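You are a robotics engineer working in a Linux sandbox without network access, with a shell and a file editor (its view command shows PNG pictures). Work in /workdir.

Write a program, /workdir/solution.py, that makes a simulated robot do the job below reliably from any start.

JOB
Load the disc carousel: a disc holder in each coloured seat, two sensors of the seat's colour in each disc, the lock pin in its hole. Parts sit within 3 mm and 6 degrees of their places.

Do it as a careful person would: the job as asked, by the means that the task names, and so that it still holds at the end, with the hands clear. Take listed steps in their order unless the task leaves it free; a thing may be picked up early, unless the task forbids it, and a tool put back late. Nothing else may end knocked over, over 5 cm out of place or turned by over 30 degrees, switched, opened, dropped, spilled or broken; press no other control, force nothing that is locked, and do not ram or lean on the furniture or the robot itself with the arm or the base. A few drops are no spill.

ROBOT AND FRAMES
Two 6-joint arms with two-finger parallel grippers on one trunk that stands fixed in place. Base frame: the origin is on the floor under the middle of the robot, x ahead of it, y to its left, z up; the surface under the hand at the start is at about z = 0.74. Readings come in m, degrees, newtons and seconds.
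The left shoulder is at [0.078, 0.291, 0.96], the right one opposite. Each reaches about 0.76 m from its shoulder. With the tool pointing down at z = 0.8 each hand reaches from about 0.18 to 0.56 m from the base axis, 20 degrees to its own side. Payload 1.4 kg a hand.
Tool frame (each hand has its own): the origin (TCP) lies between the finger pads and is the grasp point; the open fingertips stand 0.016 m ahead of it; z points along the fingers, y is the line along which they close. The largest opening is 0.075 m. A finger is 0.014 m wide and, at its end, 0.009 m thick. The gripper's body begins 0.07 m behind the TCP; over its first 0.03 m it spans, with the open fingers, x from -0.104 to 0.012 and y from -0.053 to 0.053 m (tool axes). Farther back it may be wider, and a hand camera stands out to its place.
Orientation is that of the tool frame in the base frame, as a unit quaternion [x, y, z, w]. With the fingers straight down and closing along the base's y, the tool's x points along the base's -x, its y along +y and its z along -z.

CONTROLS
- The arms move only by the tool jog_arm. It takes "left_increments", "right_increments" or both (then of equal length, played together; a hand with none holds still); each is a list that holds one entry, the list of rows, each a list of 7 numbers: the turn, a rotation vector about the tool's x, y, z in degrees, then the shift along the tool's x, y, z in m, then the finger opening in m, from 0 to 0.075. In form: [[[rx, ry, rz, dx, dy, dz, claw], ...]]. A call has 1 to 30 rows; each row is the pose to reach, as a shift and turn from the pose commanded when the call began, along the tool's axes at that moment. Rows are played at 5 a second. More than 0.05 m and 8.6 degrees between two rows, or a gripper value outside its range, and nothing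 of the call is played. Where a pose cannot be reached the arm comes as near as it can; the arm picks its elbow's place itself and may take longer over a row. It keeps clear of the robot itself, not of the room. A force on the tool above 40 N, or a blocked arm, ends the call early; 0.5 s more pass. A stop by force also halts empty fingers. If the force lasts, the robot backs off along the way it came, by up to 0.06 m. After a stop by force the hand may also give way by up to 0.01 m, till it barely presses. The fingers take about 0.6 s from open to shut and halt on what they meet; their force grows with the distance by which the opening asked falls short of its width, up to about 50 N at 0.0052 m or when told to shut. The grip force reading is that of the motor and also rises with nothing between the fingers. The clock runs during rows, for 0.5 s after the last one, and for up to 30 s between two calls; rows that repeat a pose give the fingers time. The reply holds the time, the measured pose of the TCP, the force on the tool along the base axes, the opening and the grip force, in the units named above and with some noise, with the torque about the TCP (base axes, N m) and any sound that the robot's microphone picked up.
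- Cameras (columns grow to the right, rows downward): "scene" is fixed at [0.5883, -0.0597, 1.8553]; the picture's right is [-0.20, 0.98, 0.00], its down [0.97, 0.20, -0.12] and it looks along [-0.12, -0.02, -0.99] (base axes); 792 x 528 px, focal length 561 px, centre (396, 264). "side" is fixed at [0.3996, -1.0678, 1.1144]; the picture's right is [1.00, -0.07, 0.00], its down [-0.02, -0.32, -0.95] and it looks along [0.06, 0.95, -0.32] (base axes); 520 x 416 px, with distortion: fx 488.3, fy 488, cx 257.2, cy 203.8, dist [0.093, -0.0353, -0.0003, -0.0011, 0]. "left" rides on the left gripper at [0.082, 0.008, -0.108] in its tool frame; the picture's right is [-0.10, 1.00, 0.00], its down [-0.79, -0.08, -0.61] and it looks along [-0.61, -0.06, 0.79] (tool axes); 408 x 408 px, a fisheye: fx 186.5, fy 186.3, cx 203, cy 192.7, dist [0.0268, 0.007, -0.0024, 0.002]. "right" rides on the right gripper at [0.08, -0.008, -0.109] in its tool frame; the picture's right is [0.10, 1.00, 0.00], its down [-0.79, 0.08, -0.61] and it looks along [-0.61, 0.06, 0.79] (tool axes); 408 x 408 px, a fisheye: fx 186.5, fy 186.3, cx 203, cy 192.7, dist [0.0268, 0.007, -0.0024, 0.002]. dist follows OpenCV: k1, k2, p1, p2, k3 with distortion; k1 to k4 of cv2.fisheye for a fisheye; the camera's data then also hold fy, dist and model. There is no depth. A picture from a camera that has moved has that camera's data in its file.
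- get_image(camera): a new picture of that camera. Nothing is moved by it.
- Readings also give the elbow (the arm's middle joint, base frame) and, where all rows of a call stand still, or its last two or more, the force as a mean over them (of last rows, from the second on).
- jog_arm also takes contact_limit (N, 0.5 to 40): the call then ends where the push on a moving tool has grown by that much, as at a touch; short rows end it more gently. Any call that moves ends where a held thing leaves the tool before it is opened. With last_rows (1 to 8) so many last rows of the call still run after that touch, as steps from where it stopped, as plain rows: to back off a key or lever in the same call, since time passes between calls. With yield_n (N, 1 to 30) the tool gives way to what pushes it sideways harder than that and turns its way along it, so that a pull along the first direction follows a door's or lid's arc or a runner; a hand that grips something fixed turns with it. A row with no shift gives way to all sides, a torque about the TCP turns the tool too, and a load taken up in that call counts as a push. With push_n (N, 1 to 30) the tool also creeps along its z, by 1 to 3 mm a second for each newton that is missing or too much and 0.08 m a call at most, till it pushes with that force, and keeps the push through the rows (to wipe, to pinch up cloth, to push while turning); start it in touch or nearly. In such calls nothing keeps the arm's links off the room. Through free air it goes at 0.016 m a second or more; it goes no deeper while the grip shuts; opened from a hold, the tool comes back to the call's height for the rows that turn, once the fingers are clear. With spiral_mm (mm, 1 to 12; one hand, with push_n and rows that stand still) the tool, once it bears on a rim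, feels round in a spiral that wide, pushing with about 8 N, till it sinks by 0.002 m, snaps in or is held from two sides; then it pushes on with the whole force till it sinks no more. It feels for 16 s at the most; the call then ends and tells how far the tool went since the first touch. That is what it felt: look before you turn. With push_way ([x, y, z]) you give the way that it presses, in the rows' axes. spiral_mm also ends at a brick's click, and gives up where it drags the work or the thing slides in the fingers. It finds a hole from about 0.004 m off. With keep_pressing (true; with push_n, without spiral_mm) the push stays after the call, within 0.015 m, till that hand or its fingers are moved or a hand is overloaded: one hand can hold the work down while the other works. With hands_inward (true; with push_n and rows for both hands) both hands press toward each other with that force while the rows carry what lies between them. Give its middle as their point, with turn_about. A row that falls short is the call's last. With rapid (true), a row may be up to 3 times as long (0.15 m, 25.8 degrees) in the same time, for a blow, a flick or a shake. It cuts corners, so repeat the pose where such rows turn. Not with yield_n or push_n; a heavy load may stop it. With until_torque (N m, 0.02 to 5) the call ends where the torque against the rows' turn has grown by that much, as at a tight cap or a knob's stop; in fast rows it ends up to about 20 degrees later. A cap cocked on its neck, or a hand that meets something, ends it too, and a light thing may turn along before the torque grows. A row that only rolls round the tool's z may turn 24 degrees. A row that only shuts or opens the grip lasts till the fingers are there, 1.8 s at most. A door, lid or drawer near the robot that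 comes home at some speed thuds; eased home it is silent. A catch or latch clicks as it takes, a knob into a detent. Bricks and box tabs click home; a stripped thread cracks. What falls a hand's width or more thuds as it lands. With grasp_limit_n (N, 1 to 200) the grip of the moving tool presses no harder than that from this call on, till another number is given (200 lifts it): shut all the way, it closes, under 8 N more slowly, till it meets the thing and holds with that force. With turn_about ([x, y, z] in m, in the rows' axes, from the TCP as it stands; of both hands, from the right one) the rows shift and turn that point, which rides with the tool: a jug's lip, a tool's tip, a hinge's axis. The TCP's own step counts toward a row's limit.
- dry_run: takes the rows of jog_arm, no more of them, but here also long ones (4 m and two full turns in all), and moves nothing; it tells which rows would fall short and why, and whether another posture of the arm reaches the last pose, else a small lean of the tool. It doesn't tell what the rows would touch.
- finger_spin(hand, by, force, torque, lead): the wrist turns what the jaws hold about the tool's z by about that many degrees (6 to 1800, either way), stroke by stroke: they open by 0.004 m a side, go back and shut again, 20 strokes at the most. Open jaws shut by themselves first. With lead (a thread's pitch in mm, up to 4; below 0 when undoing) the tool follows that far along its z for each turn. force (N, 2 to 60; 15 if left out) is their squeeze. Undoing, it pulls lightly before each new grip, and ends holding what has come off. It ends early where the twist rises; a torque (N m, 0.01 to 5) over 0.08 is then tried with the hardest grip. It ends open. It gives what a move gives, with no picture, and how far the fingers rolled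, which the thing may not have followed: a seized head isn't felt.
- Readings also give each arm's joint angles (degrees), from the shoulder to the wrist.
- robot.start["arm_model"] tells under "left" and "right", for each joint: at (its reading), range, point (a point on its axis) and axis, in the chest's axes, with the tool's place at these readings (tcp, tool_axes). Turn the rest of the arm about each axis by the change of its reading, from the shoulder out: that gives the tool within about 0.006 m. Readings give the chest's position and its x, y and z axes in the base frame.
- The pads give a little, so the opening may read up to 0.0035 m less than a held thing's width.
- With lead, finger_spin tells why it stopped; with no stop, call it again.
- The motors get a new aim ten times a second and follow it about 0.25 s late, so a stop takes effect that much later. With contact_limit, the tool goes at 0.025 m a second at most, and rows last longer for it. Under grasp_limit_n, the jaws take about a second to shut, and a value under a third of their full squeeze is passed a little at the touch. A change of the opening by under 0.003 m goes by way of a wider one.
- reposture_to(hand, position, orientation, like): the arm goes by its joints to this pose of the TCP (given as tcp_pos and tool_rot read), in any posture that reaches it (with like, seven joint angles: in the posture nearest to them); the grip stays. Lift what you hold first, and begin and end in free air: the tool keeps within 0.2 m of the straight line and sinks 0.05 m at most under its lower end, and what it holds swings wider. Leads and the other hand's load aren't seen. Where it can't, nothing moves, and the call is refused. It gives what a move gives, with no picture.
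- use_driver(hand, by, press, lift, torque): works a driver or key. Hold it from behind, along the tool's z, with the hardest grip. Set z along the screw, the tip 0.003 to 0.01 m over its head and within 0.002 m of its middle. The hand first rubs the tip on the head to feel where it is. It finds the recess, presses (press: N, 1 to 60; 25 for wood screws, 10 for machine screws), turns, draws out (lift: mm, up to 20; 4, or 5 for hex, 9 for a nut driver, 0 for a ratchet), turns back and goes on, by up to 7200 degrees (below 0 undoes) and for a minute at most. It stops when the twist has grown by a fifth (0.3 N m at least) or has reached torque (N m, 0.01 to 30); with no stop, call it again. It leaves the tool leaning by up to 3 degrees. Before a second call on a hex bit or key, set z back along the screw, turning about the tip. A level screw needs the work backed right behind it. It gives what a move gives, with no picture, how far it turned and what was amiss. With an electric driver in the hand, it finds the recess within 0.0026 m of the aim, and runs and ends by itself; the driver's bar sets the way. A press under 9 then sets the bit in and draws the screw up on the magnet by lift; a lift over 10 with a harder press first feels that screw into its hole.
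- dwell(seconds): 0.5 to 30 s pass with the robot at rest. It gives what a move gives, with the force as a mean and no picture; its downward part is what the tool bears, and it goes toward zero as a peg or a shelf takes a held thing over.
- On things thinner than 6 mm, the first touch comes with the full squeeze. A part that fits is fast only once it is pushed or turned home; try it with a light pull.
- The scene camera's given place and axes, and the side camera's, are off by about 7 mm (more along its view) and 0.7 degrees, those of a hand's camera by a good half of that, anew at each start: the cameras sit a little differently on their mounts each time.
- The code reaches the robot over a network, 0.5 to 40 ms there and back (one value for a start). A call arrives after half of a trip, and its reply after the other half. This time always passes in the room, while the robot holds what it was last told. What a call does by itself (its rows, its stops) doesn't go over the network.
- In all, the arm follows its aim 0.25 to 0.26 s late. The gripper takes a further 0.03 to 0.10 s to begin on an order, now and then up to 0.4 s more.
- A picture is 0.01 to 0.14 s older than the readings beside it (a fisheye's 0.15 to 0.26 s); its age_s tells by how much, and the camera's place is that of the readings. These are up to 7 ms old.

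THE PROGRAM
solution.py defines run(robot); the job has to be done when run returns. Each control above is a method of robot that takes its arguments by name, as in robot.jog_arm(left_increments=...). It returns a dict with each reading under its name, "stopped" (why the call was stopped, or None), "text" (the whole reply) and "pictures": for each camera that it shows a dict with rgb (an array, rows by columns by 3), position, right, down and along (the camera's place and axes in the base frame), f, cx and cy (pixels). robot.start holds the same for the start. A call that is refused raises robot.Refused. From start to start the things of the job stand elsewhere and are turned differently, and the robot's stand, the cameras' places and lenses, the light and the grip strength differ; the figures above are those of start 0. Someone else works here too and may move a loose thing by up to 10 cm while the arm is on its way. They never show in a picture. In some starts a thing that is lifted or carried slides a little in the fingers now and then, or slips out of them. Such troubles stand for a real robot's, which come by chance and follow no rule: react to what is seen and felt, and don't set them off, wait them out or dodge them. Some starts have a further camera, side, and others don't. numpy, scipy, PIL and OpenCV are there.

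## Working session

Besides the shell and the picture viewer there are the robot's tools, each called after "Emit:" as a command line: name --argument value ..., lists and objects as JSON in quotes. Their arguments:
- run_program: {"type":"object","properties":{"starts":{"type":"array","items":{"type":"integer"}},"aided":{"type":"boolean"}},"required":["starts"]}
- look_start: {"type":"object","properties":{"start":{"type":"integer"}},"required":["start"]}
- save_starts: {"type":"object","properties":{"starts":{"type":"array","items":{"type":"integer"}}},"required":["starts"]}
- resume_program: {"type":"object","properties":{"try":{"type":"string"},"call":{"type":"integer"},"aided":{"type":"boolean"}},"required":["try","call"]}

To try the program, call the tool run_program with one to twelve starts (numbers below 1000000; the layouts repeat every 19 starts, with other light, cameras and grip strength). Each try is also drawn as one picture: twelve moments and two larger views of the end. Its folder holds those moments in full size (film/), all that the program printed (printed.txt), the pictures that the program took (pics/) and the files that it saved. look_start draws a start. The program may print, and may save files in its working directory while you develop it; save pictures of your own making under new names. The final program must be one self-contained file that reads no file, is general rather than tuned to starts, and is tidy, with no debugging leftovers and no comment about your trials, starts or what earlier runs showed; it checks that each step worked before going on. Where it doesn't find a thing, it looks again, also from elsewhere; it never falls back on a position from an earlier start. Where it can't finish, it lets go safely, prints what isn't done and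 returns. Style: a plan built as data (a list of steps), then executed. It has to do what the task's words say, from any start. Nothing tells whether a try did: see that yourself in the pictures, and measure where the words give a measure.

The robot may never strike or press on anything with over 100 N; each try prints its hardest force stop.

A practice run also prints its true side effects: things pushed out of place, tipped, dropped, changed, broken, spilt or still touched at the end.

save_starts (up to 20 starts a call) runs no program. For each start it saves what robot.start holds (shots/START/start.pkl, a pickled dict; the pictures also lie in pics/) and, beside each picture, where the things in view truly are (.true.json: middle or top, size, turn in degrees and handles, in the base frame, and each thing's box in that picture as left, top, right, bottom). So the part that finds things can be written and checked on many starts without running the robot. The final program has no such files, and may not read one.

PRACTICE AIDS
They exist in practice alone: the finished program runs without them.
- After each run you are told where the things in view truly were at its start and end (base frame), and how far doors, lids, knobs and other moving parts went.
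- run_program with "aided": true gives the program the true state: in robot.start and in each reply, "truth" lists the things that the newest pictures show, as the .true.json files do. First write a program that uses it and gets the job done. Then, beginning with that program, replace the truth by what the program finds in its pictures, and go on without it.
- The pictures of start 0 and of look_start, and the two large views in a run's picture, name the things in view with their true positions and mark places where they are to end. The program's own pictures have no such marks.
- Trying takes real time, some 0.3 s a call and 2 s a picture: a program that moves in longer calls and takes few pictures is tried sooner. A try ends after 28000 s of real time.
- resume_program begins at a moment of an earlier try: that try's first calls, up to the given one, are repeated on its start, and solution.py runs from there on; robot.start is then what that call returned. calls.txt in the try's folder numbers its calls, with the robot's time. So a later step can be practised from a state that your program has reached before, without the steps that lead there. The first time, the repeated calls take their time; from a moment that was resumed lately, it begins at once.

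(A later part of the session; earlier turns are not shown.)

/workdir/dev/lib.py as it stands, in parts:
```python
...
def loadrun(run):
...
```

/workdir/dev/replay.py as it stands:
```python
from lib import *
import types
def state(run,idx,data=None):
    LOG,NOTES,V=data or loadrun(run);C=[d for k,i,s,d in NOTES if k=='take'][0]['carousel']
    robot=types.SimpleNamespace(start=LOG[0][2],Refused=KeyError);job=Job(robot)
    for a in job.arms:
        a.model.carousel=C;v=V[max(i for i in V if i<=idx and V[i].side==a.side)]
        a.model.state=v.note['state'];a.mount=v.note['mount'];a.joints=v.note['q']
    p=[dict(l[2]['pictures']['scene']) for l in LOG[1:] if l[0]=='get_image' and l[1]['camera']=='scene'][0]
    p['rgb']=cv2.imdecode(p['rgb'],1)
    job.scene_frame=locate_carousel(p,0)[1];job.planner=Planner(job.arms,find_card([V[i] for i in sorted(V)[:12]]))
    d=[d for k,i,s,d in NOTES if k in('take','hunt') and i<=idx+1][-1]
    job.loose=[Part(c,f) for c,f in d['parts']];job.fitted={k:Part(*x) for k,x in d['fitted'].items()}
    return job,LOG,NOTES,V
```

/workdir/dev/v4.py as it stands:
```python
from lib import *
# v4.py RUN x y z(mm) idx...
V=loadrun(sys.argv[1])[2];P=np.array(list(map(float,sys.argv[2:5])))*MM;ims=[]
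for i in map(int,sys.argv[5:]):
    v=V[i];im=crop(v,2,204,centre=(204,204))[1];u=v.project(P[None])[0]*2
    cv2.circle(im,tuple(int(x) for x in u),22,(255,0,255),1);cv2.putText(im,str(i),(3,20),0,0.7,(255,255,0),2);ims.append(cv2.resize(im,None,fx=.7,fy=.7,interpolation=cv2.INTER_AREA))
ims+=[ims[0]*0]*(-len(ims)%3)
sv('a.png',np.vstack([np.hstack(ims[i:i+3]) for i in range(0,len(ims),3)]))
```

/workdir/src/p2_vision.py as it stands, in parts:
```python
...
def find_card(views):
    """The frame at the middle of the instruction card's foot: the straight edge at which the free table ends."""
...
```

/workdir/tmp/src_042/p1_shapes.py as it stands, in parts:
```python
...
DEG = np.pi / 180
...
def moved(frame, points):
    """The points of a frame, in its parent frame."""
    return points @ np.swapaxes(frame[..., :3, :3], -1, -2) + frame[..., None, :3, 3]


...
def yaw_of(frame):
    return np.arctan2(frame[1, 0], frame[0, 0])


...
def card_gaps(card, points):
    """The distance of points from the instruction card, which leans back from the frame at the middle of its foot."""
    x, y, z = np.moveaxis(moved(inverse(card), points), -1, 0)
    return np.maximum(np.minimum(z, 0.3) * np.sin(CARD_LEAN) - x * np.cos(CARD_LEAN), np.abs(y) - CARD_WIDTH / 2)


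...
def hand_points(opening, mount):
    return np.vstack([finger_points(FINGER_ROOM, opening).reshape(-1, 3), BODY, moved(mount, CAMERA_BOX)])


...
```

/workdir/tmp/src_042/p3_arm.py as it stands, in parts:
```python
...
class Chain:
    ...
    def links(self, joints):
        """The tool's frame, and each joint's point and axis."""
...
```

Emit:
run_program --starts '[124,127,128,129,131,132,133,134,135,136,137,138]'

```text
start 124: the program ran to its end; ended at 1139 s after 798 calls; force stops 0; side effects: none; picture: runs/045_start124/film.png
truly, at the start (base frame, m): disc holder middle [0.352, 0.193, 0.75], turned 72.0 degrees; green-top sensor middle [0.464, -0.377, 0.758], turned 111.0 degrees; green-top sensor middle [0.273, -0.208, 0.758], turned 161.0 degrees; disc holder middle [0.583, 0.167, 0.75], turned -142.0 degrees; blue-top sensor middle [0.524, 0.044, 0.758], turned -71.0 degrees; blue-top sensor middle [0.329, -0.563, 0.758], turned 139.0 degrees; disc holder middle [0.565, -0.112, 0.75], turned 1.0 degrees; purple-top sensor middle [0.229, -0.274, 0.758], turned -150.0 degrees; purple-top sensor middle [0.437, -0.432, 0.758], turned 106.0 degrees; disc holder middle [0.346, 0.305, 0.75], turned -31.0 degrees; red-top sensor middle [0.222, -0.422, 0.758], turned 4.0 degrees; red-top sensor middle [0.561, -0.179, 0.758], turned -159.0 degrees; disc holder middle [0.444, 0.136, 0.75], turned -94.0 degrees; yellow-top sensor middle [0.267, -0.17, 0.758], turned -9.0 degrees; yellow-top sensor middle [0.367, -0.515, 0.758], turned -55.0 degrees; lock pin middle [0.55, -0.279, 0.763], turned 175.0 degrees
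truly, at the end (base frame, m): disc holder middle [0.407, 0.016, 0.796], turned 162.0 degrees; green-top sensor middle [0.317, -0.115, 0.815], turned -55.0 degrees; green-top sensor middle [0.296, -0.13, 0.815], turned 126.0 degrees; disc holder middle [0.407, -0.156, 0.796], turned 19.0 degrees; blue-top sensor middle [0.412, -0.171, 0.815], turned -161.0 degrees; blue-top sensor middle [0.404, -0.146, 0.815], turned -161.0 degrees; disc holder middle [0.47, -0.07, 0.796], turned 89.0 degrees; purple-top sensor middle [0.484, -0.071, 0.815], turned 89.0 degrees; purple-top sensor middle [0.459, -0.07, 0.815], turned -91.0 degrees; disc holder middle [0.306, -0.017, 0.796], turned -126.0 degrees; red-top sensor middle [0.412, 0.03, 0.815], turned 161.0 degrees; red-top sensor middle [0.404, 0.006, 0.815], turned 162.0 degrees; disc holder middle [0.307, -0.122, 0.796], turned -54.0 degrees; yellow-top sensor middle [0.294, -0.007, 0.815], turned 55.0 degrees; yellow-top sensor middle [0.316, -0.023, 0.815], turned 54.0 degrees; lock pin middle [0.264, -0.07, 0.785], turned 175.0 degrees
the part isn't where it was
the hand doesn't get down to the part
The carousel is loaded and locked.
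real 1321 in calls 1242 calls 799

start 127: the program ran to its end; ended at 1050 s after 764 calls; force stops 0; side effects: none; picture: runs/045_start127/film.png
truly, at the start (base frame, m): disc holder middle [0.299, 0.044, 0.75], turned -119.0 degrees; green-top sensor middle [0.537, -0.246, 0.758], turned 109.0 degrees; green-top sensor middle [0.495, -0.489, 0.758], turned 93.0 degrees; disc holder middle [0.315, 0.291, 0.75], turned -87.0 degrees; blue-top sensor middle [0.4, -0.497, 0.758], turned 147.0 degrees; blue-top sensor middle [0.278, -0.271, 0.758], turned 163.0 degrees; disc holder middle [0.631, 0.036, 0.75], turned -116.0 degrees; purple-top sensor middle [0.505, -0.418, 0.758], turned 84.0 degrees; purple-top sensor middle [0.374, -0.212, 0.758], turned -136.0 degrees; disc holder middle [0.401, 0.188, 0.75], turned 168.0 degrees; red-top sensor middle [0.276, -0.351, 0.758], turned -78.0 degrees; red-top sensor middle [0.293, -0.215, 0.758], turned 100.0 degrees; disc holder middle [0.566, 0.251, 0.75], turned -80.0 degrees; yellow-top sensor middle [0.658, -0.31, 0.758], turned 43.0 degrees; yellow-top sensor middle [0.28, -0.469, 0.758], turned -169.0 degrees; lock pin middle [0.62, -0.255, 0.763], turned -32.0 degrees
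truly, at the end (base frame, m): disc holder middle [0.356, -0.123, 0.796], turned -55.0 degrees; green-top sensor middle [0.345, -0.131, 0.815], turned 125.0 degrees; green-top sensor middle [0.366, -0.116, 0.815], turned -55.0 degrees; disc holder middle [0.457, 0.016, 0.796], turned 162.0 degrees; blue-top sensor middle [0.463, -0.169, 0.815], turned 18.0 degrees; blue-top sensor middle [0.455, -0.145, 0.815], turned -162.0 degrees; disc holder middle [0.458, -0.156, 0.796], turned 18.0 degrees; purple-top sensor middle [0.51, -0.07, 0.815], turned -88.0 degrees; purple-top sensor middle [0.536, -0.069, 0.815], turned -88.0 degrees; disc holder middle [0.52, -0.07, 0.796], turned 92.0 degrees; red-top sensor middle [0.462, 0.03, 0.815], turned -18.0 degrees; red-top sensor middle [0.455, 0.006, 0.815], turned 162.0 degrees; disc holder middle [0.356, -0.017, 0.796], turned -125.0 degrees; yellow-top sensor middle [0.344, -0.008, 0.815], turned -124.0 degrees; yellow-top sensor middle [0.365, -0.024, 0.815], turned -125.0 degrees; lock pin middle [0.314, -0.07, 0.785], turned 104.0 degrees
the part stands otherwise than planned
The carousel is loaded and locked.
real 1228 in calls 1165 calls 765

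start 128: the program ran to its end; ended at 1040 s after 722 calls; force stops 0; side effects: none; picture: runs/045_start128/film.png
truly, at the start (base frame, m): disc holder middle [0.308, 0.1, 0.75], turned -179.0 degrees; green-top sensor middle [0.361, -0.469, 0.758], turned 125.0 degrees; green-top sensor middle [0.604, -0.355, 0.758], turned 59.0 degrees; disc holder middle [0.569, 0.095, 0.75], turned -28.0 degrees; blue-top sensor middle [0.499, -0.164, 0.758], turned 13.0 degrees; blue-top sensor middle [0.586, -0.126, 0.758], turned 4.0 degrees; disc holder middle [0.458, 0.442, 0.75], turned 19.0 degrees; purple-top sensor middle [0.274, -0.195, 0.758], turned -165.0 degrees; purple-top sensor middle [0.456, -0.373, 0.758], turned 124.0 degrees; disc holder middle [0.397, 0.311, 0.75], turned 48.0 degrees; red-top sensor middle [0.527, -0.363, 0.758], turned 170.0 degrees; red-top sensor middle [0.332, -0.158, 0.758], turned 53.0 degrees; disc holder middle [0.457, 0.15, 0.75], turned 148.0 degrees; yellow-top sensor middle [0.26, -0.026, 0.758], turned -100.0 degrees; yellow-top sensor middle [0.386, -0.178, 0.758], turned 154.0 degrees; lock pin middle [0.28, -0.386, 0.763], turned 130.0 degrees
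truly, at the end (base frame, m): disc holder middle [0.357, 0.032, 0.796], turned -126.0 degrees; green-top sensor middle [0.366, -0.066, 0.815], turned -54.0 degrees; green-top sensor middle [0.344, -0.082, 0.815], turned 125.0 degrees; disc holder middle [0.457, -0.106, 0.796], turned 19.0 degrees; blue-top sensor middle [0.454, -0.095, 0.815], turned -161.0 degrees; blue-top sensor middle [0.463, -0.119, 0.815], turned -162.0 degrees; disc holder middle [0.457, 0.066, 0.796], turned 162.0 degrees; purple-top sensor middle [0.509, -0.02, 0.815], turned 91.0 degrees; purple-top sensor middle [0.534, -0.02, 0.815], turned 91.0 degrees; disc holder middle [0.52, -0.02, 0.796], turned 91.0 degrees; red-top sensor middle [0.454, 0.055, 0.815], turned -17.0 degrees; red-top sensor middle [0.462, 0.08, 0.815], turned 163.0 degrees; disc holder middle [0.356, -0.073, 0.796], turned -55.0 degrees; yellow-top sensor middle [0.366, 0.026, 0.815], turned -124.0 degrees; yellow-top sensor middle [0.346, 0.041, 0.815], turned -126.0 degrees; lock pin middle [0.314, -0.02, 0.785], turned 176.0 degrees
The carousel is loaded and locked.
real 1231 in calls 1179 calls 723

start 129: the program ran to its end; ended at 1013 s after 738 calls; force stops 0; side effects: none; picture: runs/045_start129/film.png
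truly, at the start (base frame, m): disc holder middle [0.311, 0.047, 0.75], turned 41.0 degrees; green-top sensor middle [0.248, -0.244, 0.758], turned 143.0 degrees; green-top sensor middle [0.492, -0.408, 0.758], turned -157.0 degrees; disc holder middle [0.569, 0.16, 0.75], turned -154.0 degrees; blue-top sensor middle [0.445, -0.253, 0.758], turned 175.0 degrees; blue-top sensor middle [0.536, -0.475, 0.758], turned 147.0 degrees; disc holder middle [0.429, 0.101, 0.75], turned 76.0 degrees; purple-top sensor middle [0.603, -0.356, 0.758], turned -174.0 degrees; purple-top sensor middle [0.457, -0.455, 0.758], turned -77.0 degrees; disc holder middle [0.396, 0.267, 0.75], turned 80.0 degrees; red-top sensor middle [0.226, -0.38, 0.758], turned -22.0 degrees; red-top sensor middle [0.318, -0.256, 0.758], turned -30.0 degrees; disc holder middle [0.53, -0.039, 0.75], turned -36.0 degrees; yellow-top sensor middle [0.52, -0.518, 0.758], turned -39.0 degrees; yellow-top sensor middle [0.231, -0.077, 0.758], turned 154.0 degrees; lock pin middle [0.501, -0.236, 0.763], turned 111.0 degrees
truly, at the end (base frame, m): disc holder middle [0.471, -0.121, 0.796], turned 91.0 degrees; green-top sensor middle [0.295, -0.183, 0.815], turned 126.0 degrees; green-top sensor middle [0.316, -0.168, 0.815], turned -54.0 degrees; disc holder middle [0.307, -0.174, 0.796], turned -54.0 degrees; blue-top sensor middle [0.412, -0.22, 0.815], turned -162.0 degrees; blue-top sensor middle [0.404, -0.195, 0.815], turned -162.0 degrees; disc holder middle [0.306, -0.067, 0.796], turned -126.0 degrees; purple-top sensor middle [0.485, -0.12, 0.815], turned -87.0 degrees; purple-top sensor middle [0.46, -0.121, 0.815], turned 91.0 degrees; disc holder middle [0.407, -0.034, 0.796], turned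 162.0 degrees; red-top sensor middle [0.404, -0.045, 0.815], turned -17.0 degrees; red-top sensor middle [0.412, -0.02, 0.815], turned 163.0 degrees; disc holder middle [0.407, -0.206, 0.796], turned 18.0 degrees; yellow-top sensor middle [0.315, -0.073, 0.815], turned 54.0 degrees; yellow-top sensor middle [0.294, -0.058, 0.815], turned 54.0 degrees; lock pin middle [0.264, -0.12, 0.785], turned 110.0 degrees
The carousel is loaded and locked.
real 1288 in calls 1210 calls 739

start 131: the program ran to its end; ended at 961 s after 681 calls; force stops 0; side effects: none; picture: runs/045_start131/film.png
truly, at the start (base frame, m): disc holder middle [0.48, 0.286, 0.75], turned -26.0 degrees; green-top sensor middle [0.497, -0.217, 0.758], turned 159.0 degrees; green-top sensor middle [0.418, -0.64, 0.758], turned 163.0 degrees; disc holder middle [0.293, 0.066, 0.75], turned -69.0 degrees; blue-top sensor middle [0.478, -0.459, 0.758], turned -100.0 degrees; blue-top sensor middle [0.28, -0.238, 0.758], turned -119.0 degrees; disc holder middle [0.372, 0.344, 0.75], turned -129.0 degrees; purple-top sensor middle [0.371, -0.59, 0.758], turned 49.0 degrees; purple-top sensor middle [0.45, -0.514, 0.758], turned -152.0 degrees; disc holder middle [0.348, 0.162, 0.75], turned -29.0 degrees; red-top sensor middle [0.224, 0.052, 0.758], turned -114.0 degrees; red-top sensor middle [0.237, -0.272, 0.758], turned 163.0 degrees; disc holder middle [0.462, 0.154, 0.75], turned 170.0 degrees; yellow-top sensor middle [0.235, -0.443, 0.758], turned -62.0 degrees; yellow-top sensor middle [0.427, -0.26, 0.758], turned 156.0 degrees; lock pin middle [0.562, -0.266, 0.763], turned -27.0 degrees
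truly, at the end (base frame, m): disc holder middle [0.306, -0.067, 0.796], turned -125.0 degrees; green-top sensor middle [0.294, -0.182, 0.815], turned -54.0 degrees; green-top sensor middle [0.316, -0.167, 0.815], turned -54.0 degrees; disc holder middle [0.469, -0.12, 0.796], turned 90.0 degrees; blue-top sensor middle [0.405, -0.196, 0.815], turned -163.0 degrees; blue-top sensor middle [0.412, -0.22, 0.815], turned 18.0 degrees; disc holder middle [0.407, -0.034, 0.796], turned 161.0 degrees; purple-top sensor middle [0.484, -0.121, 0.815], turned 90.0 degrees; purple-top sensor middle [0.458, -0.121, 0.815], turned -90.0 degrees; disc holder middle [0.407, -0.206, 0.796], turned 17.0 degrees; red-top sensor middle [0.413, -0.02, 0.815], turned -19.0 degrees; red-top sensor middle [0.404, -0.044, 0.815], turned 161.0 degrees; disc holder middle [0.307, -0.174, 0.796], turned -54.0 degrees; yellow-top sensor middle [0.315, -0.073, 0.815], turned 55.0 degrees; yellow-top sensor middle [0.294, -0.058, 0.815], turned 53.0 degrees; lock pin middle [0.264, -0.12, 0.785], turned 62.0 degrees
The carousel is loaded and locked.
real 1164 in calls 1102 calls 682

start 132: the program ran to its end; ended at 1188 s after 839 calls; force stops 0; side effects: none; picture: runs/045_start132/film.png
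truly, at the start (base frame, m): disc holder middle [0.308, 0.08, 0.75], turned -113.0 degrees; green-top sensor middle [0.217, -0.375, 0.758], turned 10.0 degrees; green-top sensor middle [0.468, -0.481, 0.758], turned -57.0 degrees; disc holder middle [0.428, 0.069, 0.75], turned -135.0 degrees; blue-top sensor middle [0.522, -0.475, 0.758], turned 51.0 degrees; blue-top sensor middle [0.443, -0.27, 0.758], turned -22.0 degrees; disc holder middle [0.216, 0.03, 0.75], turned 177.0 degrees; purple-top sensor middle [0.328, -0.271, 0.758], turned -131.0 degrees; purple-top sensor middle [0.516, -0.404, 0.758], turned -164.0 degrees; disc holder middle [0.348, 0.255, 0.75], turned 77.0 degrees; red-top sensor middle [0.282, -0.263, 0.758], turned -116.0 degrees; red-top sensor middle [0.223, -0.495, 0.758], turned 8.0 degrees; disc holder middle [0.238, 0.19, 0.75], turned 17.0 degrees; yellow-top sensor middle [0.388, -0.649, 0.758], turned -43.0 degrees; yellow-top sensor middle [0.206, -0.235, 0.758], turned -151.0 degrees; lock pin middle [0.528, -0.238, 0.763], turned -117.0 degrees
truly, at the end (base frame, m): disc holder middle [0.47, -0.12, 0.796], turned 90.0 degrees; green-top sensor middle [0.296, -0.183, 0.815], turned 128.0 degrees; green-top sensor middle [0.316, -0.167, 0.815], turned 127.0 degrees; disc holder middle [0.307, -0.174, 0.796], turned -53.0 degrees; blue-top sensor middle [0.403, -0.195, 0.815], turned -162.0 degrees; blue-top sensor middle [0.412, -0.22, 0.815], turned 18.0 degrees; disc holder middle [0.407, -0.206, 0.796], turned 18.0 degrees; purple-top sensor middle [0.485, -0.121, 0.815], turned -91.0 degrees; purple-top sensor middle [0.459, -0.121, 0.815], turned -91.0 degrees; disc holder middle [0.408, -0.034, 0.796], turned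 162.0 degrees; red-top sensor middle [0.412, -0.02, 0.815], turned 162.0 degrees; red-top sensor middle [0.403, -0.044, 0.815], turned -18.0 degrees; disc holder middle [0.307, -0.067, 0.796], turned -125.0 degrees; yellow-top sensor middle [0.316, -0.074, 0.815], turned 55.0 degrees; yellow-top sensor middle [0.295, -0.058, 0.815], turned 54.0 degrees; lock pin middle [0.264, -0.12, 0.785], turned -56.0 degrees
the right arm was stopped: stopped in row 20 (right hand): the held thing left the tool; the commanded pose is now the measured one
The carousel is loaded and locked.
real 1455 in calls 1369 calls 840

start 133: the program ran to its end; ended at 1066 s after 771 calls; force stops 0; side effects: none; picture: runs/045_start133/film.png
truly, at the start (base frame, m): disc holder middle [0.4, 0.18, 0.75], turned 104.0 degrees; green-top sensor middle [0.673, -0.194, 0.758], turned -121.0 degrees; green-top sensor middle [0.59, -0.457, 0.758], turned 131.0 degrees; disc holder middle [0.365, 0.068, 0.75], turned -58.0 degrees; blue-top sensor middle [0.652, -0.051, 0.758], turned 102.0 degrees; blue-top sensor middle [0.325, -0.481, 0.758], turned 67.0 degrees; disc holder middle [0.447, 0.285, 0.75], turned -76.0 degrees; purple-top sensor middle [0.431, -0.261, 0.758], turned -131.0 degrees; purple-top sensor middle [0.437, -0.589, 0.758], turned -29.0 degrees; disc holder middle [0.635, 0.056, 0.75], turned 93.0 degrees; red-top sensor middle [0.354, -0.26, 0.758], turned -22.0 degrees; red-top sensor middle [0.335, -0.546, 0.758], turned 58.0 degrees; disc holder middle [0.482, 0.073, 0.75], turned 17.0 degrees; yellow-top sensor middle [0.486, -0.598, 0.758], turned -72.0 degrees; yellow-top sensor middle [0.324, -0.363, 0.758], turned 8.0 degrees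; lock pin middle [0.672, -0.33, 0.763], turned -100.0 degrees
truly, at the end (base frame, m): disc holder middle [0.571, -0.12, 0.796], turned 89.0 degrees; green-top sensor middle [0.395, -0.18, 0.815], turned 126.0 degrees; green-top sensor middle [0.415, -0.165, 0.815], turned 127.0 degrees; disc holder middle [0.507, -0.035, 0.796], turned 162.0 degrees; blue-top sensor middle [0.513, -0.221, 0.815], turned 17.0 degrees; blue-top sensor middle [0.504, -0.196, 0.815], turned 18.0 degrees; disc holder middle [0.406, -0.067, 0.796], turned -126.0 degrees; purple-top sensor middle [0.586, -0.12, 0.815], turned 89.0 degrees; purple-top sensor middle [0.56, -0.119, 0.815], turned -91.0 degrees; disc holder middle [0.507, -0.206, 0.796], turned 18.0 degrees; red-top sensor middle [0.504, -0.045, 0.815], turned -17.0 degrees; red-top sensor middle [0.512, -0.021, 0.815], turned 160.0 degrees; disc holder middle [0.407, -0.172, 0.796], turned -54.0 degrees; yellow-top sensor middle [0.394, -0.059, 0.815], turned 54.0 degrees; yellow-top sensor middle [0.416, -0.074, 0.815], turned 56.0 degrees; lock pin middle [0.364, -0.12, 0.785], turned -101.0 degrees
The carousel is loaded and locked.
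real 1232 in calls 1170 calls 772

start 134: the program ran to its end; ended at 1110 s after 747 calls; force stops 0; side effects: none; picture: runs/045_start134/film.png
truly, at the start (base frame, m): disc holder middle [0.222, 0.139, 0.75], turned -22.0 degrees; green-top sensor middle [0.215, 0.043, 0.758], turned 64.0 degrees; green-top sensor middle [0.533, -0.242, 0.758], turned 37.0 degrees; disc holder middle [0.284, 0.264, 0.75], turned 155.0 degrees; blue-top sensor middle [0.404, 0.133, 0.758], turned -76.0 degrees; blue-top sensor middle [0.237, -0.423, 0.758], turned 51.0 degrees; disc holder middle [0.34, 0.15, 0.75], turned 19.0 degrees; purple-top sensor middle [0.236, -0.225, 0.758], turned -161.0 degrees; purple-top sensor middle [0.343, -0.486, 0.758], turned -40.0 degrees; disc holder middle [0.418, 0.393, 0.75], turned 80.0 degrees; red-top sensor middle [0.225, -0.133, 0.758], turned 42.0 degrees; red-top sensor middle [0.484, -0.176, 0.758], turned -108.0 degrees; disc holder middle [0.546, 0.12, 0.75], turned 114.0 degrees; yellow-top sensor middle [0.322, -0.159, 0.758], turned -88.0 degrees; yellow-top sensor middle [0.29, -0.152, 0.758], turned 108.0 degrees; lock pin middle [0.525, -0.14, 0.763], turned -158.0 degrees
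truly, at the end (base frame, m): disc holder middle [0.307, 0.034, 0.796], turned -125.0 degrees; green-top sensor middle [0.295, -0.082, 0.815], turned -55.0 degrees; green-top sensor middle [0.316, -0.066, 0.815], turned 126.0 degrees; disc holder middle [0.47, -0.021, 0.796], turned 91.0 degrees; blue-top sensor middle [0.413, -0.12, 0.815], turned 17.0 degrees; blue-top sensor middle [0.404, -0.095, 0.815], turned 18.0 degrees; disc holder middle [0.408, -0.105, 0.796], turned 19.0 degrees; purple-top sensor middle [0.485, -0.02, 0.815], turned -90.0 degrees; purple-top sensor middle [0.459, -0.021, 0.815], turned 90.0 degrees; disc holder middle [0.407, 0.066, 0.796], turned 162.0 degrees; red-top sensor middle [0.412, 0.079, 0.815], turned 161.0 degrees; red-top sensor middle [0.403, 0.055, 0.815], turned 162.0 degrees; disc holder middle [0.306, -0.073, 0.796], turned -54.0 degrees; yellow-top sensor middle [0.316, 0.028, 0.815], turned 55.0 degrees; yellow-top sensor middle [0.295, 0.043, 0.815], turned -125.0 degrees; lock pin middle [0.264, -0.02, 0.785], turned -143.0 degrees
the part doesn't sit in its place
the part isn't where it was
The carousel is loaded and locked.
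real 1273 in calls 1199 calls 748

start 135: the program ran to its end; ended at 981 s after 714 calls; force stops 1, the hardest at 40 N; side effects: none; picture: runs/045_start135/film.png
truly, at the start (base frame, m): disc holder middle [0.608, 0.067, 0.75], turned -32.0 degrees; green-top sensor middle [0.302, -0.5, 0.758], turned -155.0 degrees; green-top sensor middle [0.278, -0.297, 0.758], turned 38.0 degrees; disc holder middle [0.435, 0.401, 0.75], turned -157.0 degrees; blue-top sensor middle [0.594, -0.292, 0.758], turned -134.0 degrees; blue-top sensor middle [0.468, -0.499, 0.758], turned -170.0 degrees; disc holder middle [0.354, 0.228, 0.75], turned 6.0 degrees; purple-top sensor middle [0.484, -0.313, 0.758], turned 120.0 degrees; purple-top sensor middle [0.503, -0.379, 0.758], turned -176.0 degrees; disc holder middle [0.605, 0.205, 0.75], turned 164.0 degrees; red-top sensor middle [0.522, -0.177, 0.758], turned 143.0 degrees; red-top sensor middle [0.289, -0.444, 0.758], turned 108.0 degrees; disc holder middle [0.473, 0.179, 0.75], turned 102.0 degrees; yellow-top sensor middle [0.619, -0.084, 0.758], turned 163.0 degrees; yellow-top sensor middle [0.273, -0.18, 0.758], turned -57.0 degrees; lock pin middle [0.297, -0.133, 0.763], turned 135.0 degrees
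truly, at the end (base frame, m): disc holder middle [0.457, -0.106, 0.796], turned 17.0 degrees; green-top sensor middle [0.365, -0.066, 0.815], turned -54.0 degrees; green-top sensor middle [0.345, -0.081, 0.815], turned 126.0 degrees; disc holder middle [0.457, 0.066, 0.796], turned 162.0 degrees; blue-top sensor middle [0.461, -0.12, 0.815], turned -164.0 degrees; blue-top sensor middle [0.453, -0.096, 0.815], turned -162.0 degrees; disc holder middle [0.52, -0.02, 0.796], turned 90.0 degrees; purple-top sensor middle [0.535, -0.02, 0.815], turned 89.0 degrees; purple-top sensor middle [0.508, -0.02, 0.815], turned -90.0 degrees; disc holder middle [0.356, -0.073, 0.796], turned -54.0 degrees; red-top sensor middle [0.462, 0.081, 0.815], turned 162.0 degrees; red-top sensor middle [0.453, 0.055, 0.815], turned -18.0 degrees; disc holder middle [0.356, 0.033, 0.796], turned -126.0 degrees; yellow-top sensor middle [0.344, 0.042, 0.815], turned -125.0 degrees; yellow-top sensor middle [0.365, 0.027, 0.815], turned 55.0 degrees; lock pin middle [0.314, -0.02, 0.785], turned 150.0 degrees
the right arm was stopped: stopped in row 3 (right hand): the force on the tool passed its limit at 40 N (the readings are from after the stop); the commanded pose is now the measured one
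The carousel is loaded and locked.
real 1188 in calls 1138 calls 715

start 136: the program ran to its end; ended at 1073 s after 751 calls; force stops 0; side effects: none; picture: runs/045_start136/film.png
truly, at the start (base frame, m): disc holder middle [0.228, 0.121, 0.75], turned -164.0 degrees; green-top sensor middle [0.473, -0.239, 0.758], turned 171.0 degrees; green-top sensor middle [0.23, -0.255, 0.758], turned -41.0 degrees; disc holder middle [0.437, 0.27, 0.75], turned 17.0 degrees; blue-top sensor middle [0.321, -0.216, 0.758], turned -37.0 degrees; blue-top sensor middle [0.523, -0.374, 0.758], turned 26.0 degrees; disc holder middle [0.409, 0.12, 0.75], turned -84.0 degrees; purple-top sensor middle [0.467, -0.352, 0.758], turned 29.0 degrees; purple-top sensor middle [0.248, -0.185, 0.758], turned 104.0 degrees; disc holder middle [0.348, 0.315, 0.75], turned -100.0 degrees; red-top sensor middle [0.481, -0.442, 0.758], turned 51.0 degrees; red-top sensor middle [0.221, -0.321, 0.758], turned 54.0 degrees; disc holder middle [0.496, 0.07, 0.75], turned -13.0 degrees; yellow-top sensor middle [0.303, -0.542, 0.758], turned -147.0 degrees; yellow-top sensor middle [0.229, -0.394, 0.758], turned -56.0 degrees; lock pin middle [0.424, -0.54, 0.763], turned -150.0 degrees
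truly, at the end (base frame, m): disc holder middle [0.47, -0.071, 0.796], turned 89.0 degrees; green-top sensor middle [0.315, -0.116, 0.815], turned -54.0 degrees; green-top sensor middle [0.295, -0.132, 0.815], turned -54.0 degrees; disc holder middle [0.306, -0.123, 0.796], turned -54.0 degrees; blue-top sensor middle [0.412, -0.17, 0.815], turned 18.0 degrees; blue-top sensor middle [0.403, -0.146, 0.815], turned 17.0 degrees; disc holder middle [0.407, -0.156, 0.796], turned 17.0 degrees; purple-top sensor middle [0.486, -0.071, 0.815], turned 89.0 degrees; purple-top sensor middle [0.46, -0.07, 0.815], turned -91.0 degrees; disc holder middle [0.306, -0.017, 0.796], turned -126.0 degrees; red-top sensor middle [0.403, 0.006, 0.815], turned -18.0 degrees; red-top sensor middle [0.413, 0.03, 0.815], turned 162.0 degrees; disc holder middle [0.407, 0.016, 0.796], turned 162.0 degrees; yellow-top sensor middle [0.315, -0.024, 0.815], turned -125.0 degrees; yellow-top sensor middle [0.295, -0.008, 0.815], turned 53.0 degrees; lock pin middle [0.264, -0.07, 0.785], turned -120.0 degrees
The carousel is loaded and locked.
real 1307 in calls 1239 calls 752

start 137: the program did not end by itself; ended at 887 s after 632 calls; force stops 0; side effects: none; picture: runs/045_start137/film.png
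truly, at the start (base frame, m): disc holder middle [0.535, -0.109, 0.75], turned 72.0 degrees; green-top sensor middle [0.257, -0.601, 0.758], turned -77.0 degrees; green-top sensor middle [0.46, -0.454, 0.758], turned -81.0 degrees; disc holder middle [0.49, 0.143, 0.75], turned 91.0 degrees; blue-top sensor middle [0.253, -0.283, 0.758], turned -77.0 degrees; blue-top sensor middle [0.444, -0.51, 0.758], turned 53.0 degrees; disc holder middle [0.255, 0.26, 0.75], turned -27.0 degrees; purple-top sensor middle [0.442, -0.596, 0.758], turned 71.0 degrees; purple-top sensor middle [0.476, -0.301, 0.758], turned -152.0 degrees; disc holder middle [0.4, 0.093, 0.75], turned -66.0 degrees; red-top sensor middle [0.537, -0.373, 0.758], turned 53.0 degrees; red-top sensor middle [0.512, -0.477, 0.758], turned -64.0 degrees; disc holder middle [0.53, 0.039, 0.75], turned -127.0 degrees; yellow-top sensor middle [0.209, -0.457, 0.758], turned -125.0 degrees; yellow-top sensor middle [0.216, -0.158, 0.758], turned -79.0 degrees; lock pin middle [0.536, -0.27, 0.763], turned -166.0 degrees
truly, at the end (base frame, m): disc holder middle [0.407, -0.256, 0.796], turned 18.0 degrees; green-top sensor middle [0.316, -0.217, 0.815], turned 126.0 degrees; green-top sensor middle [0.294, -0.232, 0.815], turned 127.0 degrees; disc holder middle [0.408, -0.085, 0.796], turned 162.0 degrees; blue-top sensor middle [0.412, -0.269, 0.815], turned -162.0 degrees; blue-top sensor middle [0.404, -0.245, 0.815], turned -163.0 degrees; disc holder middle [0.306, -0.117, 0.796], turned -126.0 degrees; purple-top sensor middle [0.46, -0.17, 0.815], turned -90.0 degrees; purple-top sensor middle [0.485, -0.17, 0.815], turned -89.0 degrees; disc holder middle [0.471, -0.17, 0.796], turned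 90.0 degrees; red-top sensor middle [0.404, -0.096, 0.815], turned -18.0 degrees; red-top sensor middle [0.413, -0.071, 0.815], turned -17.0 degrees; disc holder middle [0.306, -0.223, 0.796], turned -54.0 degrees; yellow-top sensor middle [0.316, -0.124, 0.815], turned 55.0 degrees; yellow-top sensor middle [0.294, -0.108, 0.815], turned 55.0 degrees; lock pin middle [0.536, -0.27, 0.763], turned -166.0 degrees

start 138: the program ran to its end; ended at 1002 s after 735 calls; force stops 0; side effects: none; picture: runs/045_start138/film.png
truly, at the start (base frame, m): disc holder middle [0.585, 0.099, 0.75], turned -106.0 degrees; green-top sensor middle [0.333, -0.241, 0.758], turned -55.0 degrees; green-top sensor middle [0.497, -0.494, 0.758], turned -42.0 degrees; disc holder middle [0.569, 0.192, 0.75], turned -56.0 degrees; blue-top sensor middle [0.324, -0.592, 0.758], turned 56.0 degrees; blue-top sensor middle [0.269, -0.354, 0.758], turned -83.0 degrees; disc holder middle [0.263, -0.113, 0.75], turned 112.0 degrees; purple-top sensor middle [0.607, -0.456, 0.758], turned -131.0 degrees; purple-top sensor middle [0.438, -0.589, 0.758], turned 95.0 degrees; disc holder middle [0.443, 0.271, 0.75], turned -83.0 degrees; red-top sensor middle [0.309, -0.006, 0.758], turned -147.0 degrees; red-top sensor middle [0.56, -0.531, 0.758], turned -139.0 degrees; disc holder middle [0.394, 0.037, 0.75], turned 86.0 degrees; yellow-top sensor middle [0.617, -0.103, 0.758], turned 9.0 degrees; yellow-top sensor middle [0.586, -0.273, 0.758], turned -71.0 degrees; lock pin middle [0.576, -0.328, 0.763], turned -22.0 degrees
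truly, at the end (base frame, m): disc holder middle [0.357, -0.173, 0.796], turned -53.0 degrees; green-top sensor middle [0.346, -0.182, 0.815], turned 127.0 degrees; green-top sensor middle [0.366, -0.167, 0.815], turned 127.0 degrees; disc holder middle [0.356, -0.067, 0.796], turned -127.0 degrees; blue-top sensor middle [0.454, -0.195, 0.815], turned -162.0 degrees; blue-top sensor middle [0.462, -0.22, 0.815], turned -161.0 degrees; disc holder middle [0.457, -0.206, 0.796], turned 18.0 degrees; purple-top sensor middle [0.534, -0.12, 0.815], turned -91.0 degrees; purple-top sensor middle [0.508, -0.12, 0.815], turned 89.0 degrees; disc holder middle [0.459, -0.034, 0.796], turned 162.0 degrees; red-top sensor middle [0.455, -0.045, 0.815], turned 162.0 degrees; red-top sensor middle [0.464, -0.019, 0.815], turned -17.0 degrees; disc holder middle [0.519, -0.12, 0.796], turned 89.0 degrees; yellow-top sensor middle [0.345, -0.057, 0.815], turned 54.0 degrees; yellow-top sensor middle [0.365, -0.073, 0.815], turned -126.0 degrees; lock pin middle [0.314, -0.12, 0.785], turned 7.0 degrees
The carousel is loaded and locked.
real 1204 in calls 1149 calls 736
```

```bash
cd /workdir; ls -la runs/045_start137 runs/045_start136 | head -50; cat runs/045_start137/printed.txt; tail -15 runs/045_start137/calls.txt | cut -c1-250; ls runs/045_start137/pics | tail -5; df -h /workdir; free -m
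```

```text
runs/045_start136:
total 45440
drwxr-xr-x   4 agent agent     4096 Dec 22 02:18 .
drwxr-xr-x 197 agent agent     4096 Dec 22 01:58 ..
-rw-r--r--   1 agent agent    15592 Jan  1  1970 calls.txt
drwxr-xr-x   2 agent agent     4096 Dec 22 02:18 film
-rw-r--r--   1 agent agent  1437065 Jan  1  1970 film.png
-rw-r--r--   1 agent agent  9647681 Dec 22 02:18 log.pkl
-rw-r--r--   1 agent agent    53347 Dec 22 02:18 log.txt
drwxr-xr-x   2 agent agent    16384 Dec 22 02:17 pics
-rw-r--r--   1 agent agent 22584910 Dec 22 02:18 pics0.pkl
-rw-r--r--   1 agent agent 12623922 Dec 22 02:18 pics1.pkl
-rw-r--r--   1 agent agent       69 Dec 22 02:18 printed.txt
-rw-r--r--   1 agent agent   121673 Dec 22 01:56 solution.py

runs/045_start137:
total 1660
drwxr-xr-x   4 agent agent    4096 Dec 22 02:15 .
drwxr-xr-x 197 agent agent    4096 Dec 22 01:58 ..
-rw-r--r--   1 agent agent   13027 Jan  1  1970 calls.txt
drwxr-xr-x   2 agent agent    4096 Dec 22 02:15 film
-rw-r--r--   1 agent agent 1534331 Jan  1  1970 film.png
drwxr-xr-x   2 agent agent   12288 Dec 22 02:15 pics
-rw-r--r--   1 agent agent       0 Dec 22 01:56 printed.txt
-rw-r--r--   1 agent agent  121673 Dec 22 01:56 solution.py
618 867.5 s jog_arm
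619 868.4 s jog_arm
620 868.4 s get_image
621 869.5 s jog_arm
622 871.2 s jog_arm
623 872.1 s jog_arm
624 872.1 s get_image
625 878.4 s jog_arm
626 879.2 s reposture_to
627 880.1 s jog_arm
628 880.1 s get_image
629 885.1 s jog_arm
630 885.9 s reposture_to
631 886.8 s jog_arm
632 886.8 s get_image
675_right.png
680_right.json
680_right.png
684_right.json
684_right.png
Filesystem      Size  Used Avail Use% Mounted on
/dev/vda        252G   14G   68G  17% /
               total        used        free      shared  buff/cache   available
Mem:            3987         366        3209          13         643        3620
Swap:              0           0           0
```

View /workdir/runs/045_start137/film.png

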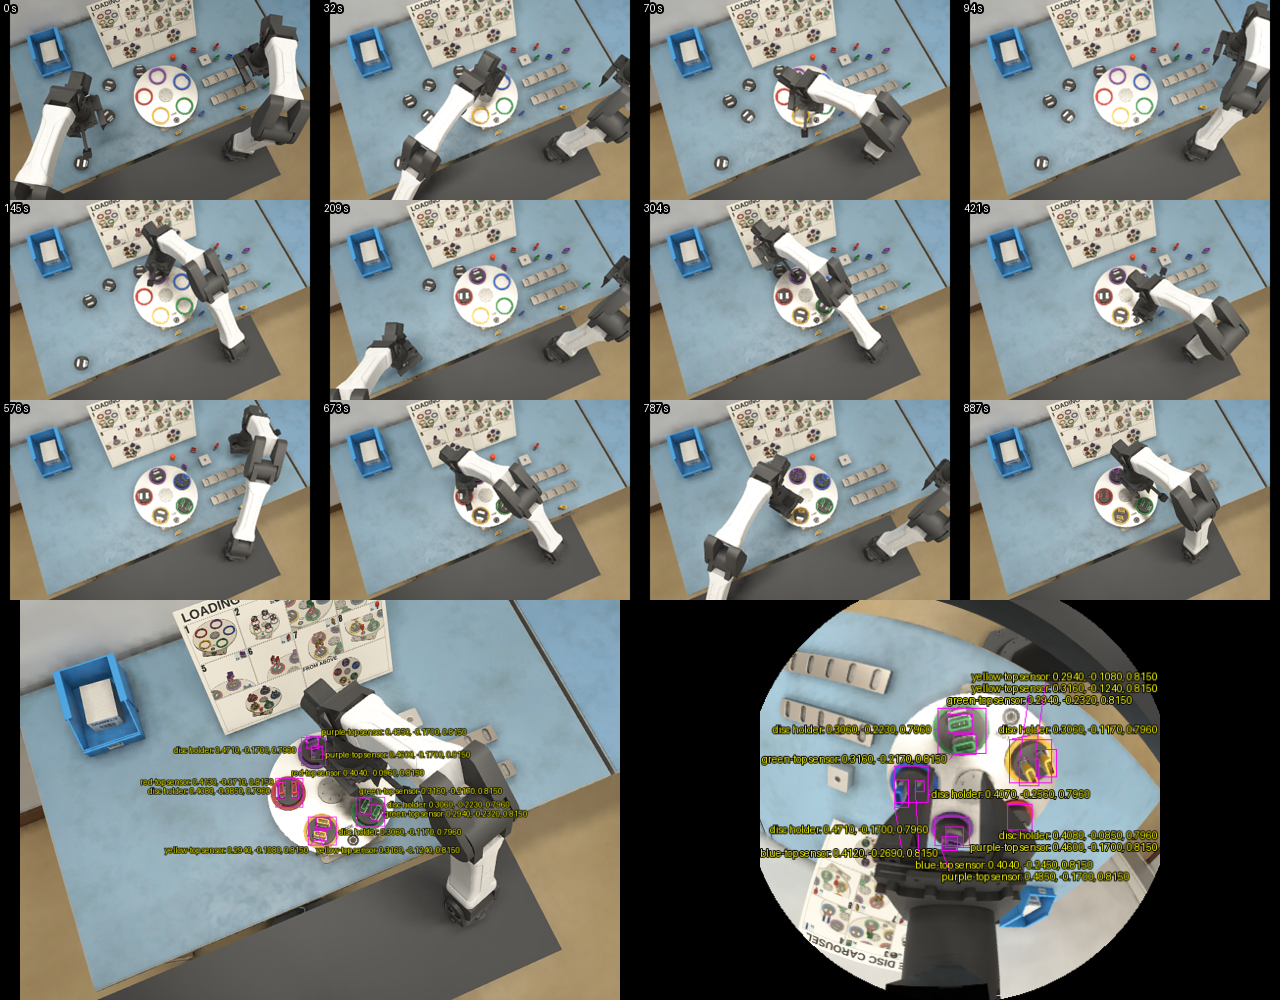

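```bash
cd /workdir && grep -nE -B12 -A14 "passed its limit" runs/045_start135/log.txt | cut -c1-230 | head -70
```

```text
570- 593   look r True 45 0.73 tip moved [-0.5 1.3 -0.0] q [16, 72, 35, 47, 59, -52]
571- 593     refit yellow 53/58 [0.2 -0.3 0.0][0.0 0.0 -0.5] at [189.3 -64.9 0.0] 73.2
572- 598   settle True 5 [-0.2 1.6 -1.9] -> [-0.9 -0.3 -1.3][-0.3 0.9 0.1]
573- 599   line z [42.3] miss [-1.2 -0.1 -3.9] F [5.6, 0.4, -1.6]
574- 604   settle True 5 [-1.2 -0.1 -4.0] -> [-0.1 0.1 0.6][-0.3 0.5 0.3]
575- 606   WIDER 10 0.19 [3.2 0.2 -2.1][-0.2 0.3 -0.3]
576- 606   look r True 47 0.75 tip moved [0.3 0.1 0.9] q [16, 73, 35, 45, 60, -51]
577- 606     refit yellow 54/58 [0.3 -0.4 0.1][0.0 0.0 -0.3] at [189.7 -64.8 0.1] 72.9
578- 607   grip [0.0 24.1] 53.1
579- 607   held off [0.3 0.0 -1.4][0.0 -0.4 0.0]
580- 608   line z [79.0] miss [-3.4 -0.8 -4.3] F [-11.5, -3.5, 0.7]
581- 608  PUT [-85.6 61.9 57.0]
582: 609 TEXT {'stopped': 'stopped in row 3 (right hand): the force on the tool passed its limit at 40 N (the readings are from after the stop); the commanded pose is now the measured one', 'stops so far': '1, the hardest at 40 N'
583- 610 TEXT {'stops so far': '1, the hardest at 40 N'}
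584: 610 TROUBLE the right arm was stopped: stopped in row 3 (right hand): the force on the tool passed its limit at 40 N (the readings are from after the stop); the commanded pose is now the measured one
585- 610  DOWN yel[60.0 -300.0 29.0]0/0.00 tilt 37
586- 611 TEXT {'stops so far': '1, the hardest at 40 N'}
587- 612 TEXT {'stops so far': '1, the hardest at 40 N'}
588- 613 TEXT {'stops so far': '1, the hardest at 40 N'}
589- 614 TEXT {'stops so far': '1, the hardest at 40 N'}
590- 615   look r False 19 1.0 tip moved [2.7 1.7 -0.2] q [-3, 23, 124, -7, 89, -2]
591- 615     refit yellow 39/58 [-0.0 0.0 -0.1][-0.0 -0.0 0.0] at [62.4 -299.7 24.9] -0.9
592- 615     refit yellow 40/58 [-0.0 -0.0 -0.1][-0.0 -0.0 0.0] at [62.4 -299.7 24.9] -0.9
593- 616 TEXT {'stops so far': '1, the hardest at 40 N'}
594- 616   line z [51.8] miss [-0.3 0.8 0.5] F [-0.7, 0.6, 2.1]
595- 617 TEXT {'stops so far': '1, the hardest at 40 N'}
596- 618   look r False 19 1.0 tip moved [0.0 0.1 0.4] q [-3, 25, 125, -11, 88, -3]
597- 618     refit yellow 43/58 [-0.1 0.0 -0.2][-0.0 0.0 0.0] at [59.8 -299.1 8.7] 0.2
598- 619 TEXT {'stops so far': '1, the hardest at 40 N'}
```

```bash
cd /workdir && sed -n 556,572p runs/045_start135/log.txt | cut -c1-200; cat > dev/cardchk.py <<'E'
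from replay import *
for run in sys.argv[1:]:
    LOG,NOTES,V=loadrun(run);C=[d for k,i,s,d in NOTES if k=='take'][0]['carousel']
    card=find_card([V[i] for i in sorted(V)[:12]])
    print(run,'card',(card[:2,3]*1000).round(),round(yaw_of(card)/DEG,1),'base',((C@card)[:2,3]*1000).round(),'carousel',(C[:2,3]*1000).round(),round(yaw_of(C)/DEG,1))
E
OMP_NUM_THREADS=1 python3 dev/cardchk.py 045_135 045_134 045_124; OMP_NUM_THREADS=1 python3 dev/v4.py 045_135 189.7 -64.8 29 588 592 605
```

```text
 582     refit yellow 36/58 [0.0 -0.0 0.0][-0.0 0.0 0.0] at [-64.9 46.3 57.4] 144.2
 582     refit black 67/67 [-0.1 0.6 -0.0][0.0 0.0 0.2] at [-75.0 54.4 46.0] 144.6
 583   grip [26.6 27.1] 0.1
 584   line z [128.0] miss [-0.9 -2.1 -2.8] F [-0.5, 0.0, -2.6]
 586   look r True 212 1.01 tip moved [0.2 0.9 1.4] q [49, 54, 52, 71, 90, -5]
 586     refit yellow 58/58 [0.4 -0.5 0.0][0.0 0.0 -0.2] at [-64.9 46.9 57.0] 144.0
 586   sits yellow off [0.5 0.2 0.0][0.0 0.0 -0.6]
 586 STEP yellow sensor in the outer slot loose 2
 586  TAKE right yel[189.2 -63.8 29.0]72/0.91  tilt 37 w [25.1] pad [0.0 0.0 34.3] skew [0. 0.] cost 3.9 last True
 590   WIDER 12 0.19 [3.7 -1.5 -3.3][-0.1 -0.1 -0.1]
 590   look r True 70 0.86 tip moved [-4.5 -4.2 -2.2] q [16, 69, 35, 50, 60, -51]
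 590     refit yellow 58/58 [-0.0 -0.0 -0.0][0.0 0.0 -0.7] at [188.9 -65.1 -0.0] 73.7
 591   line z [57.0] miss [0.6 0.4 -2.0] F [-10.5, -2.1, 0.8]
 593   WIDER 5 0.1 [3.5 -0.7 -2.2][-0.2 0.3 -0.1]
 593   look r True 45 0.73 tip moved [-0.5 1.3 -0.0] q [16, 72, 35, 47, 59, -52]
 593     refit yellow 53/58 [0.2 -0.3 0.0][0.0 0.0 -0.5] at [189.3 -64.9 0.0] 73.2
 598   settle True 5 [-0.2 1.6 -1.9] -> [-0.9 -0.3 -1.3][-0.3 0.9 0.1]
045_135 card [264.  -6.] -1.0 base [694. -32.] carousel [430. -25.] -0.2
045_134 card [263. -22.] 7.0 base [636. -38.] carousel [373. -15.] -0.1
045_124 card [244. -40.] 2.2 base [ 628. -105.] carousel [384. -66.] 0.2Traceback (most recent call last):
  File "/workdir/dev/v4.py", line 5, in <module>
    v=V[i];im=crop(v,2,204,centre=(204,204))[1];u=v.project(P[None])[0]*2
      ~^^^
KeyError: 588
```

```bash
cd /workdir && OMP_NUM_THREADS=1 python3 dev/v4.py 045_135 189.7 -64.8 29 590 593 606; ls runs/045_start135/film; cat > dev/fs.py <<'E'
from replay import *
job,LOG,NOTES,V=state(sys.argv[1],int(sys.argv[2]));arm=job.arms[1];card=job.planner.card
for k,i,s,d in NOTES:
    if k=='send' and int(sys.argv[2])-8<=i<=int(sys.argv[2])+4:
        r=LOG[i-1][2];t=d['tool'];pts=moved(t,hand_points(d['width'],arm.mount))
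        tool,points,_=arm.chain.links(d['q']);P=moved(arm.base,points)
        print(i-1,'tool',(t[:3,3]*1000).round(),'hand-card',(card_gaps(card,pts).min()*1000).round(1),'joints-card',(card_gaps(card,P)*1000).round(),'F',r['right_contact_force'],'q',(d['q']/DEG).round(1),'cmd',(d['cmds'][-1]/DEG).round(1))
        if i-1 in(609,610):
            print((d['cmds'][:6]/DEG).round(1))
E
OMP_NUM_THREADS=1 python3 dev/fs.py 045_135 608
```

```text
00_0s.png
01_28s.png
02_65s.png
03_119s.png
04_167s.png
05_235s.png
06_325s.png
07_458s.png
08_597s.png
09_735s.png
10_865s.png
11_981s.png
599 tool [186. -71.  38.] hand-card 49.5 joints-card [619. 622. 449. 227. 146. 148.] F [5.6, 0.4, -1.6] q [ 16.4  72.9  37.2  43.7  59.7 -50.7] cmd [ 16.6  71.2  38.4  42.6  59.6 -50.4]
600 tool [188. -70.  45.] hand-card 50.9 joints-card [619. 622. 451. 230. 149. 150.] F [0.0, -0.2, 1.3] q [ 16.3  72.4  36.8  44.   59.7 -50.9] cmd [ 16.4  72.5  37.2  43.7  59.7 -50.9]
601 tool [186. -71.  42.] hand-card 51.4 joints-card [619. 622. 451. 229. 148. 149.] F [-9.6, -2.2, -0.4] q [ 16.2  72.3  37.4  44.   59.6 -51. ] cmd [ 16.3  72.7  36.8  44.   59.7 -50.9]
602 tool [188. -70.  45.] hand-card 51.1 joints-card [619. 622. 450. 229. 149. 149.] F [8.2, 2.8, 0.2] q [ 16.2  72.7  36.1  44.6  59.7 -51. ] cmd [ 16.2  72.3  37.4  43.6  59.6 -51. ]
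603 tool [188. -70.  45.] hand-card 51.1 joints-card [619. 622. 449. 229. 148. 149.] F [5.9, 1.5, 0.2] q [ 16.1  73.   35.6  45.   59.6 -51. ] cmd [ 16.2  73.   36.1  44.6  59.7 -51. ]
604 tool [188. -71.  43.] hand-card 50.7 joints-card [619. 622. 447. 227. 147. 148.] F [-9.6, -2.4, -0.5] q [ 16.1  73.4  35.   45.5  59.6 -51.2] cmd [ 16.1  73.2  35.6  45.   59.6 -51.2]
605 tool [188. -71.  43.] hand-card 50.7 joints-card [619. 622. 447. 227. 147. 148.] F [-9.0, -0.8, 0.5] q [ 16.1  73.4  35.   45.5  59.6 -51.2] cmd [ 16.1  73.4  35.   45.5  59.6 -51.2]
607 tool [189. -70.  44.] hand-card 57.5 joints-card [619. 622. 446. 227. 147. 148.] F [4.6, 1.1, -0.7] q [ 16.2  73.7  34.5  45.7  59.6 -51.2] cmd [ 16.1  73.4  35.   45.5  59.6 -51.2]
608 tool [185. -71.  75.] hand-card 75.3 joints-card [619. 622. 446. 242. 162. 164.] F [-11.5, -3.5, 0.7] q [ 16.4  73.9  26.8  54.   59.6 -51.3] cmd [ 16.7  74.6  26.1  54.1  59.6 -51.2]
610 tool [169. -76.  55.] hand-card 80.8 joints-card [619. 622. 443. 233. 154. 160.] F [0.6, 0.2, -0.5] q [ 16.3  74.9  28.4  56.2  59.6 -51.2] cmd [  43.6   47.    65.8   72.4   53.3 -103.9]
[[ 16.7  74.9  25.5  55.3  59.6 -51.2]
 [ 16.   71.8  26.9  55.9  59.6 -51.2]
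 [ 15.9  67.9  31.7  52.2  58.9 -51.2]
 [ 15.8  65.8  30.9  54.4  58.9 -51.2]
 [ 15.7  63.3  30.4  55.4  58.7 -50.7]
 [ 15.7  58.7  33.8  53.3  58.4 -50.7]]
```

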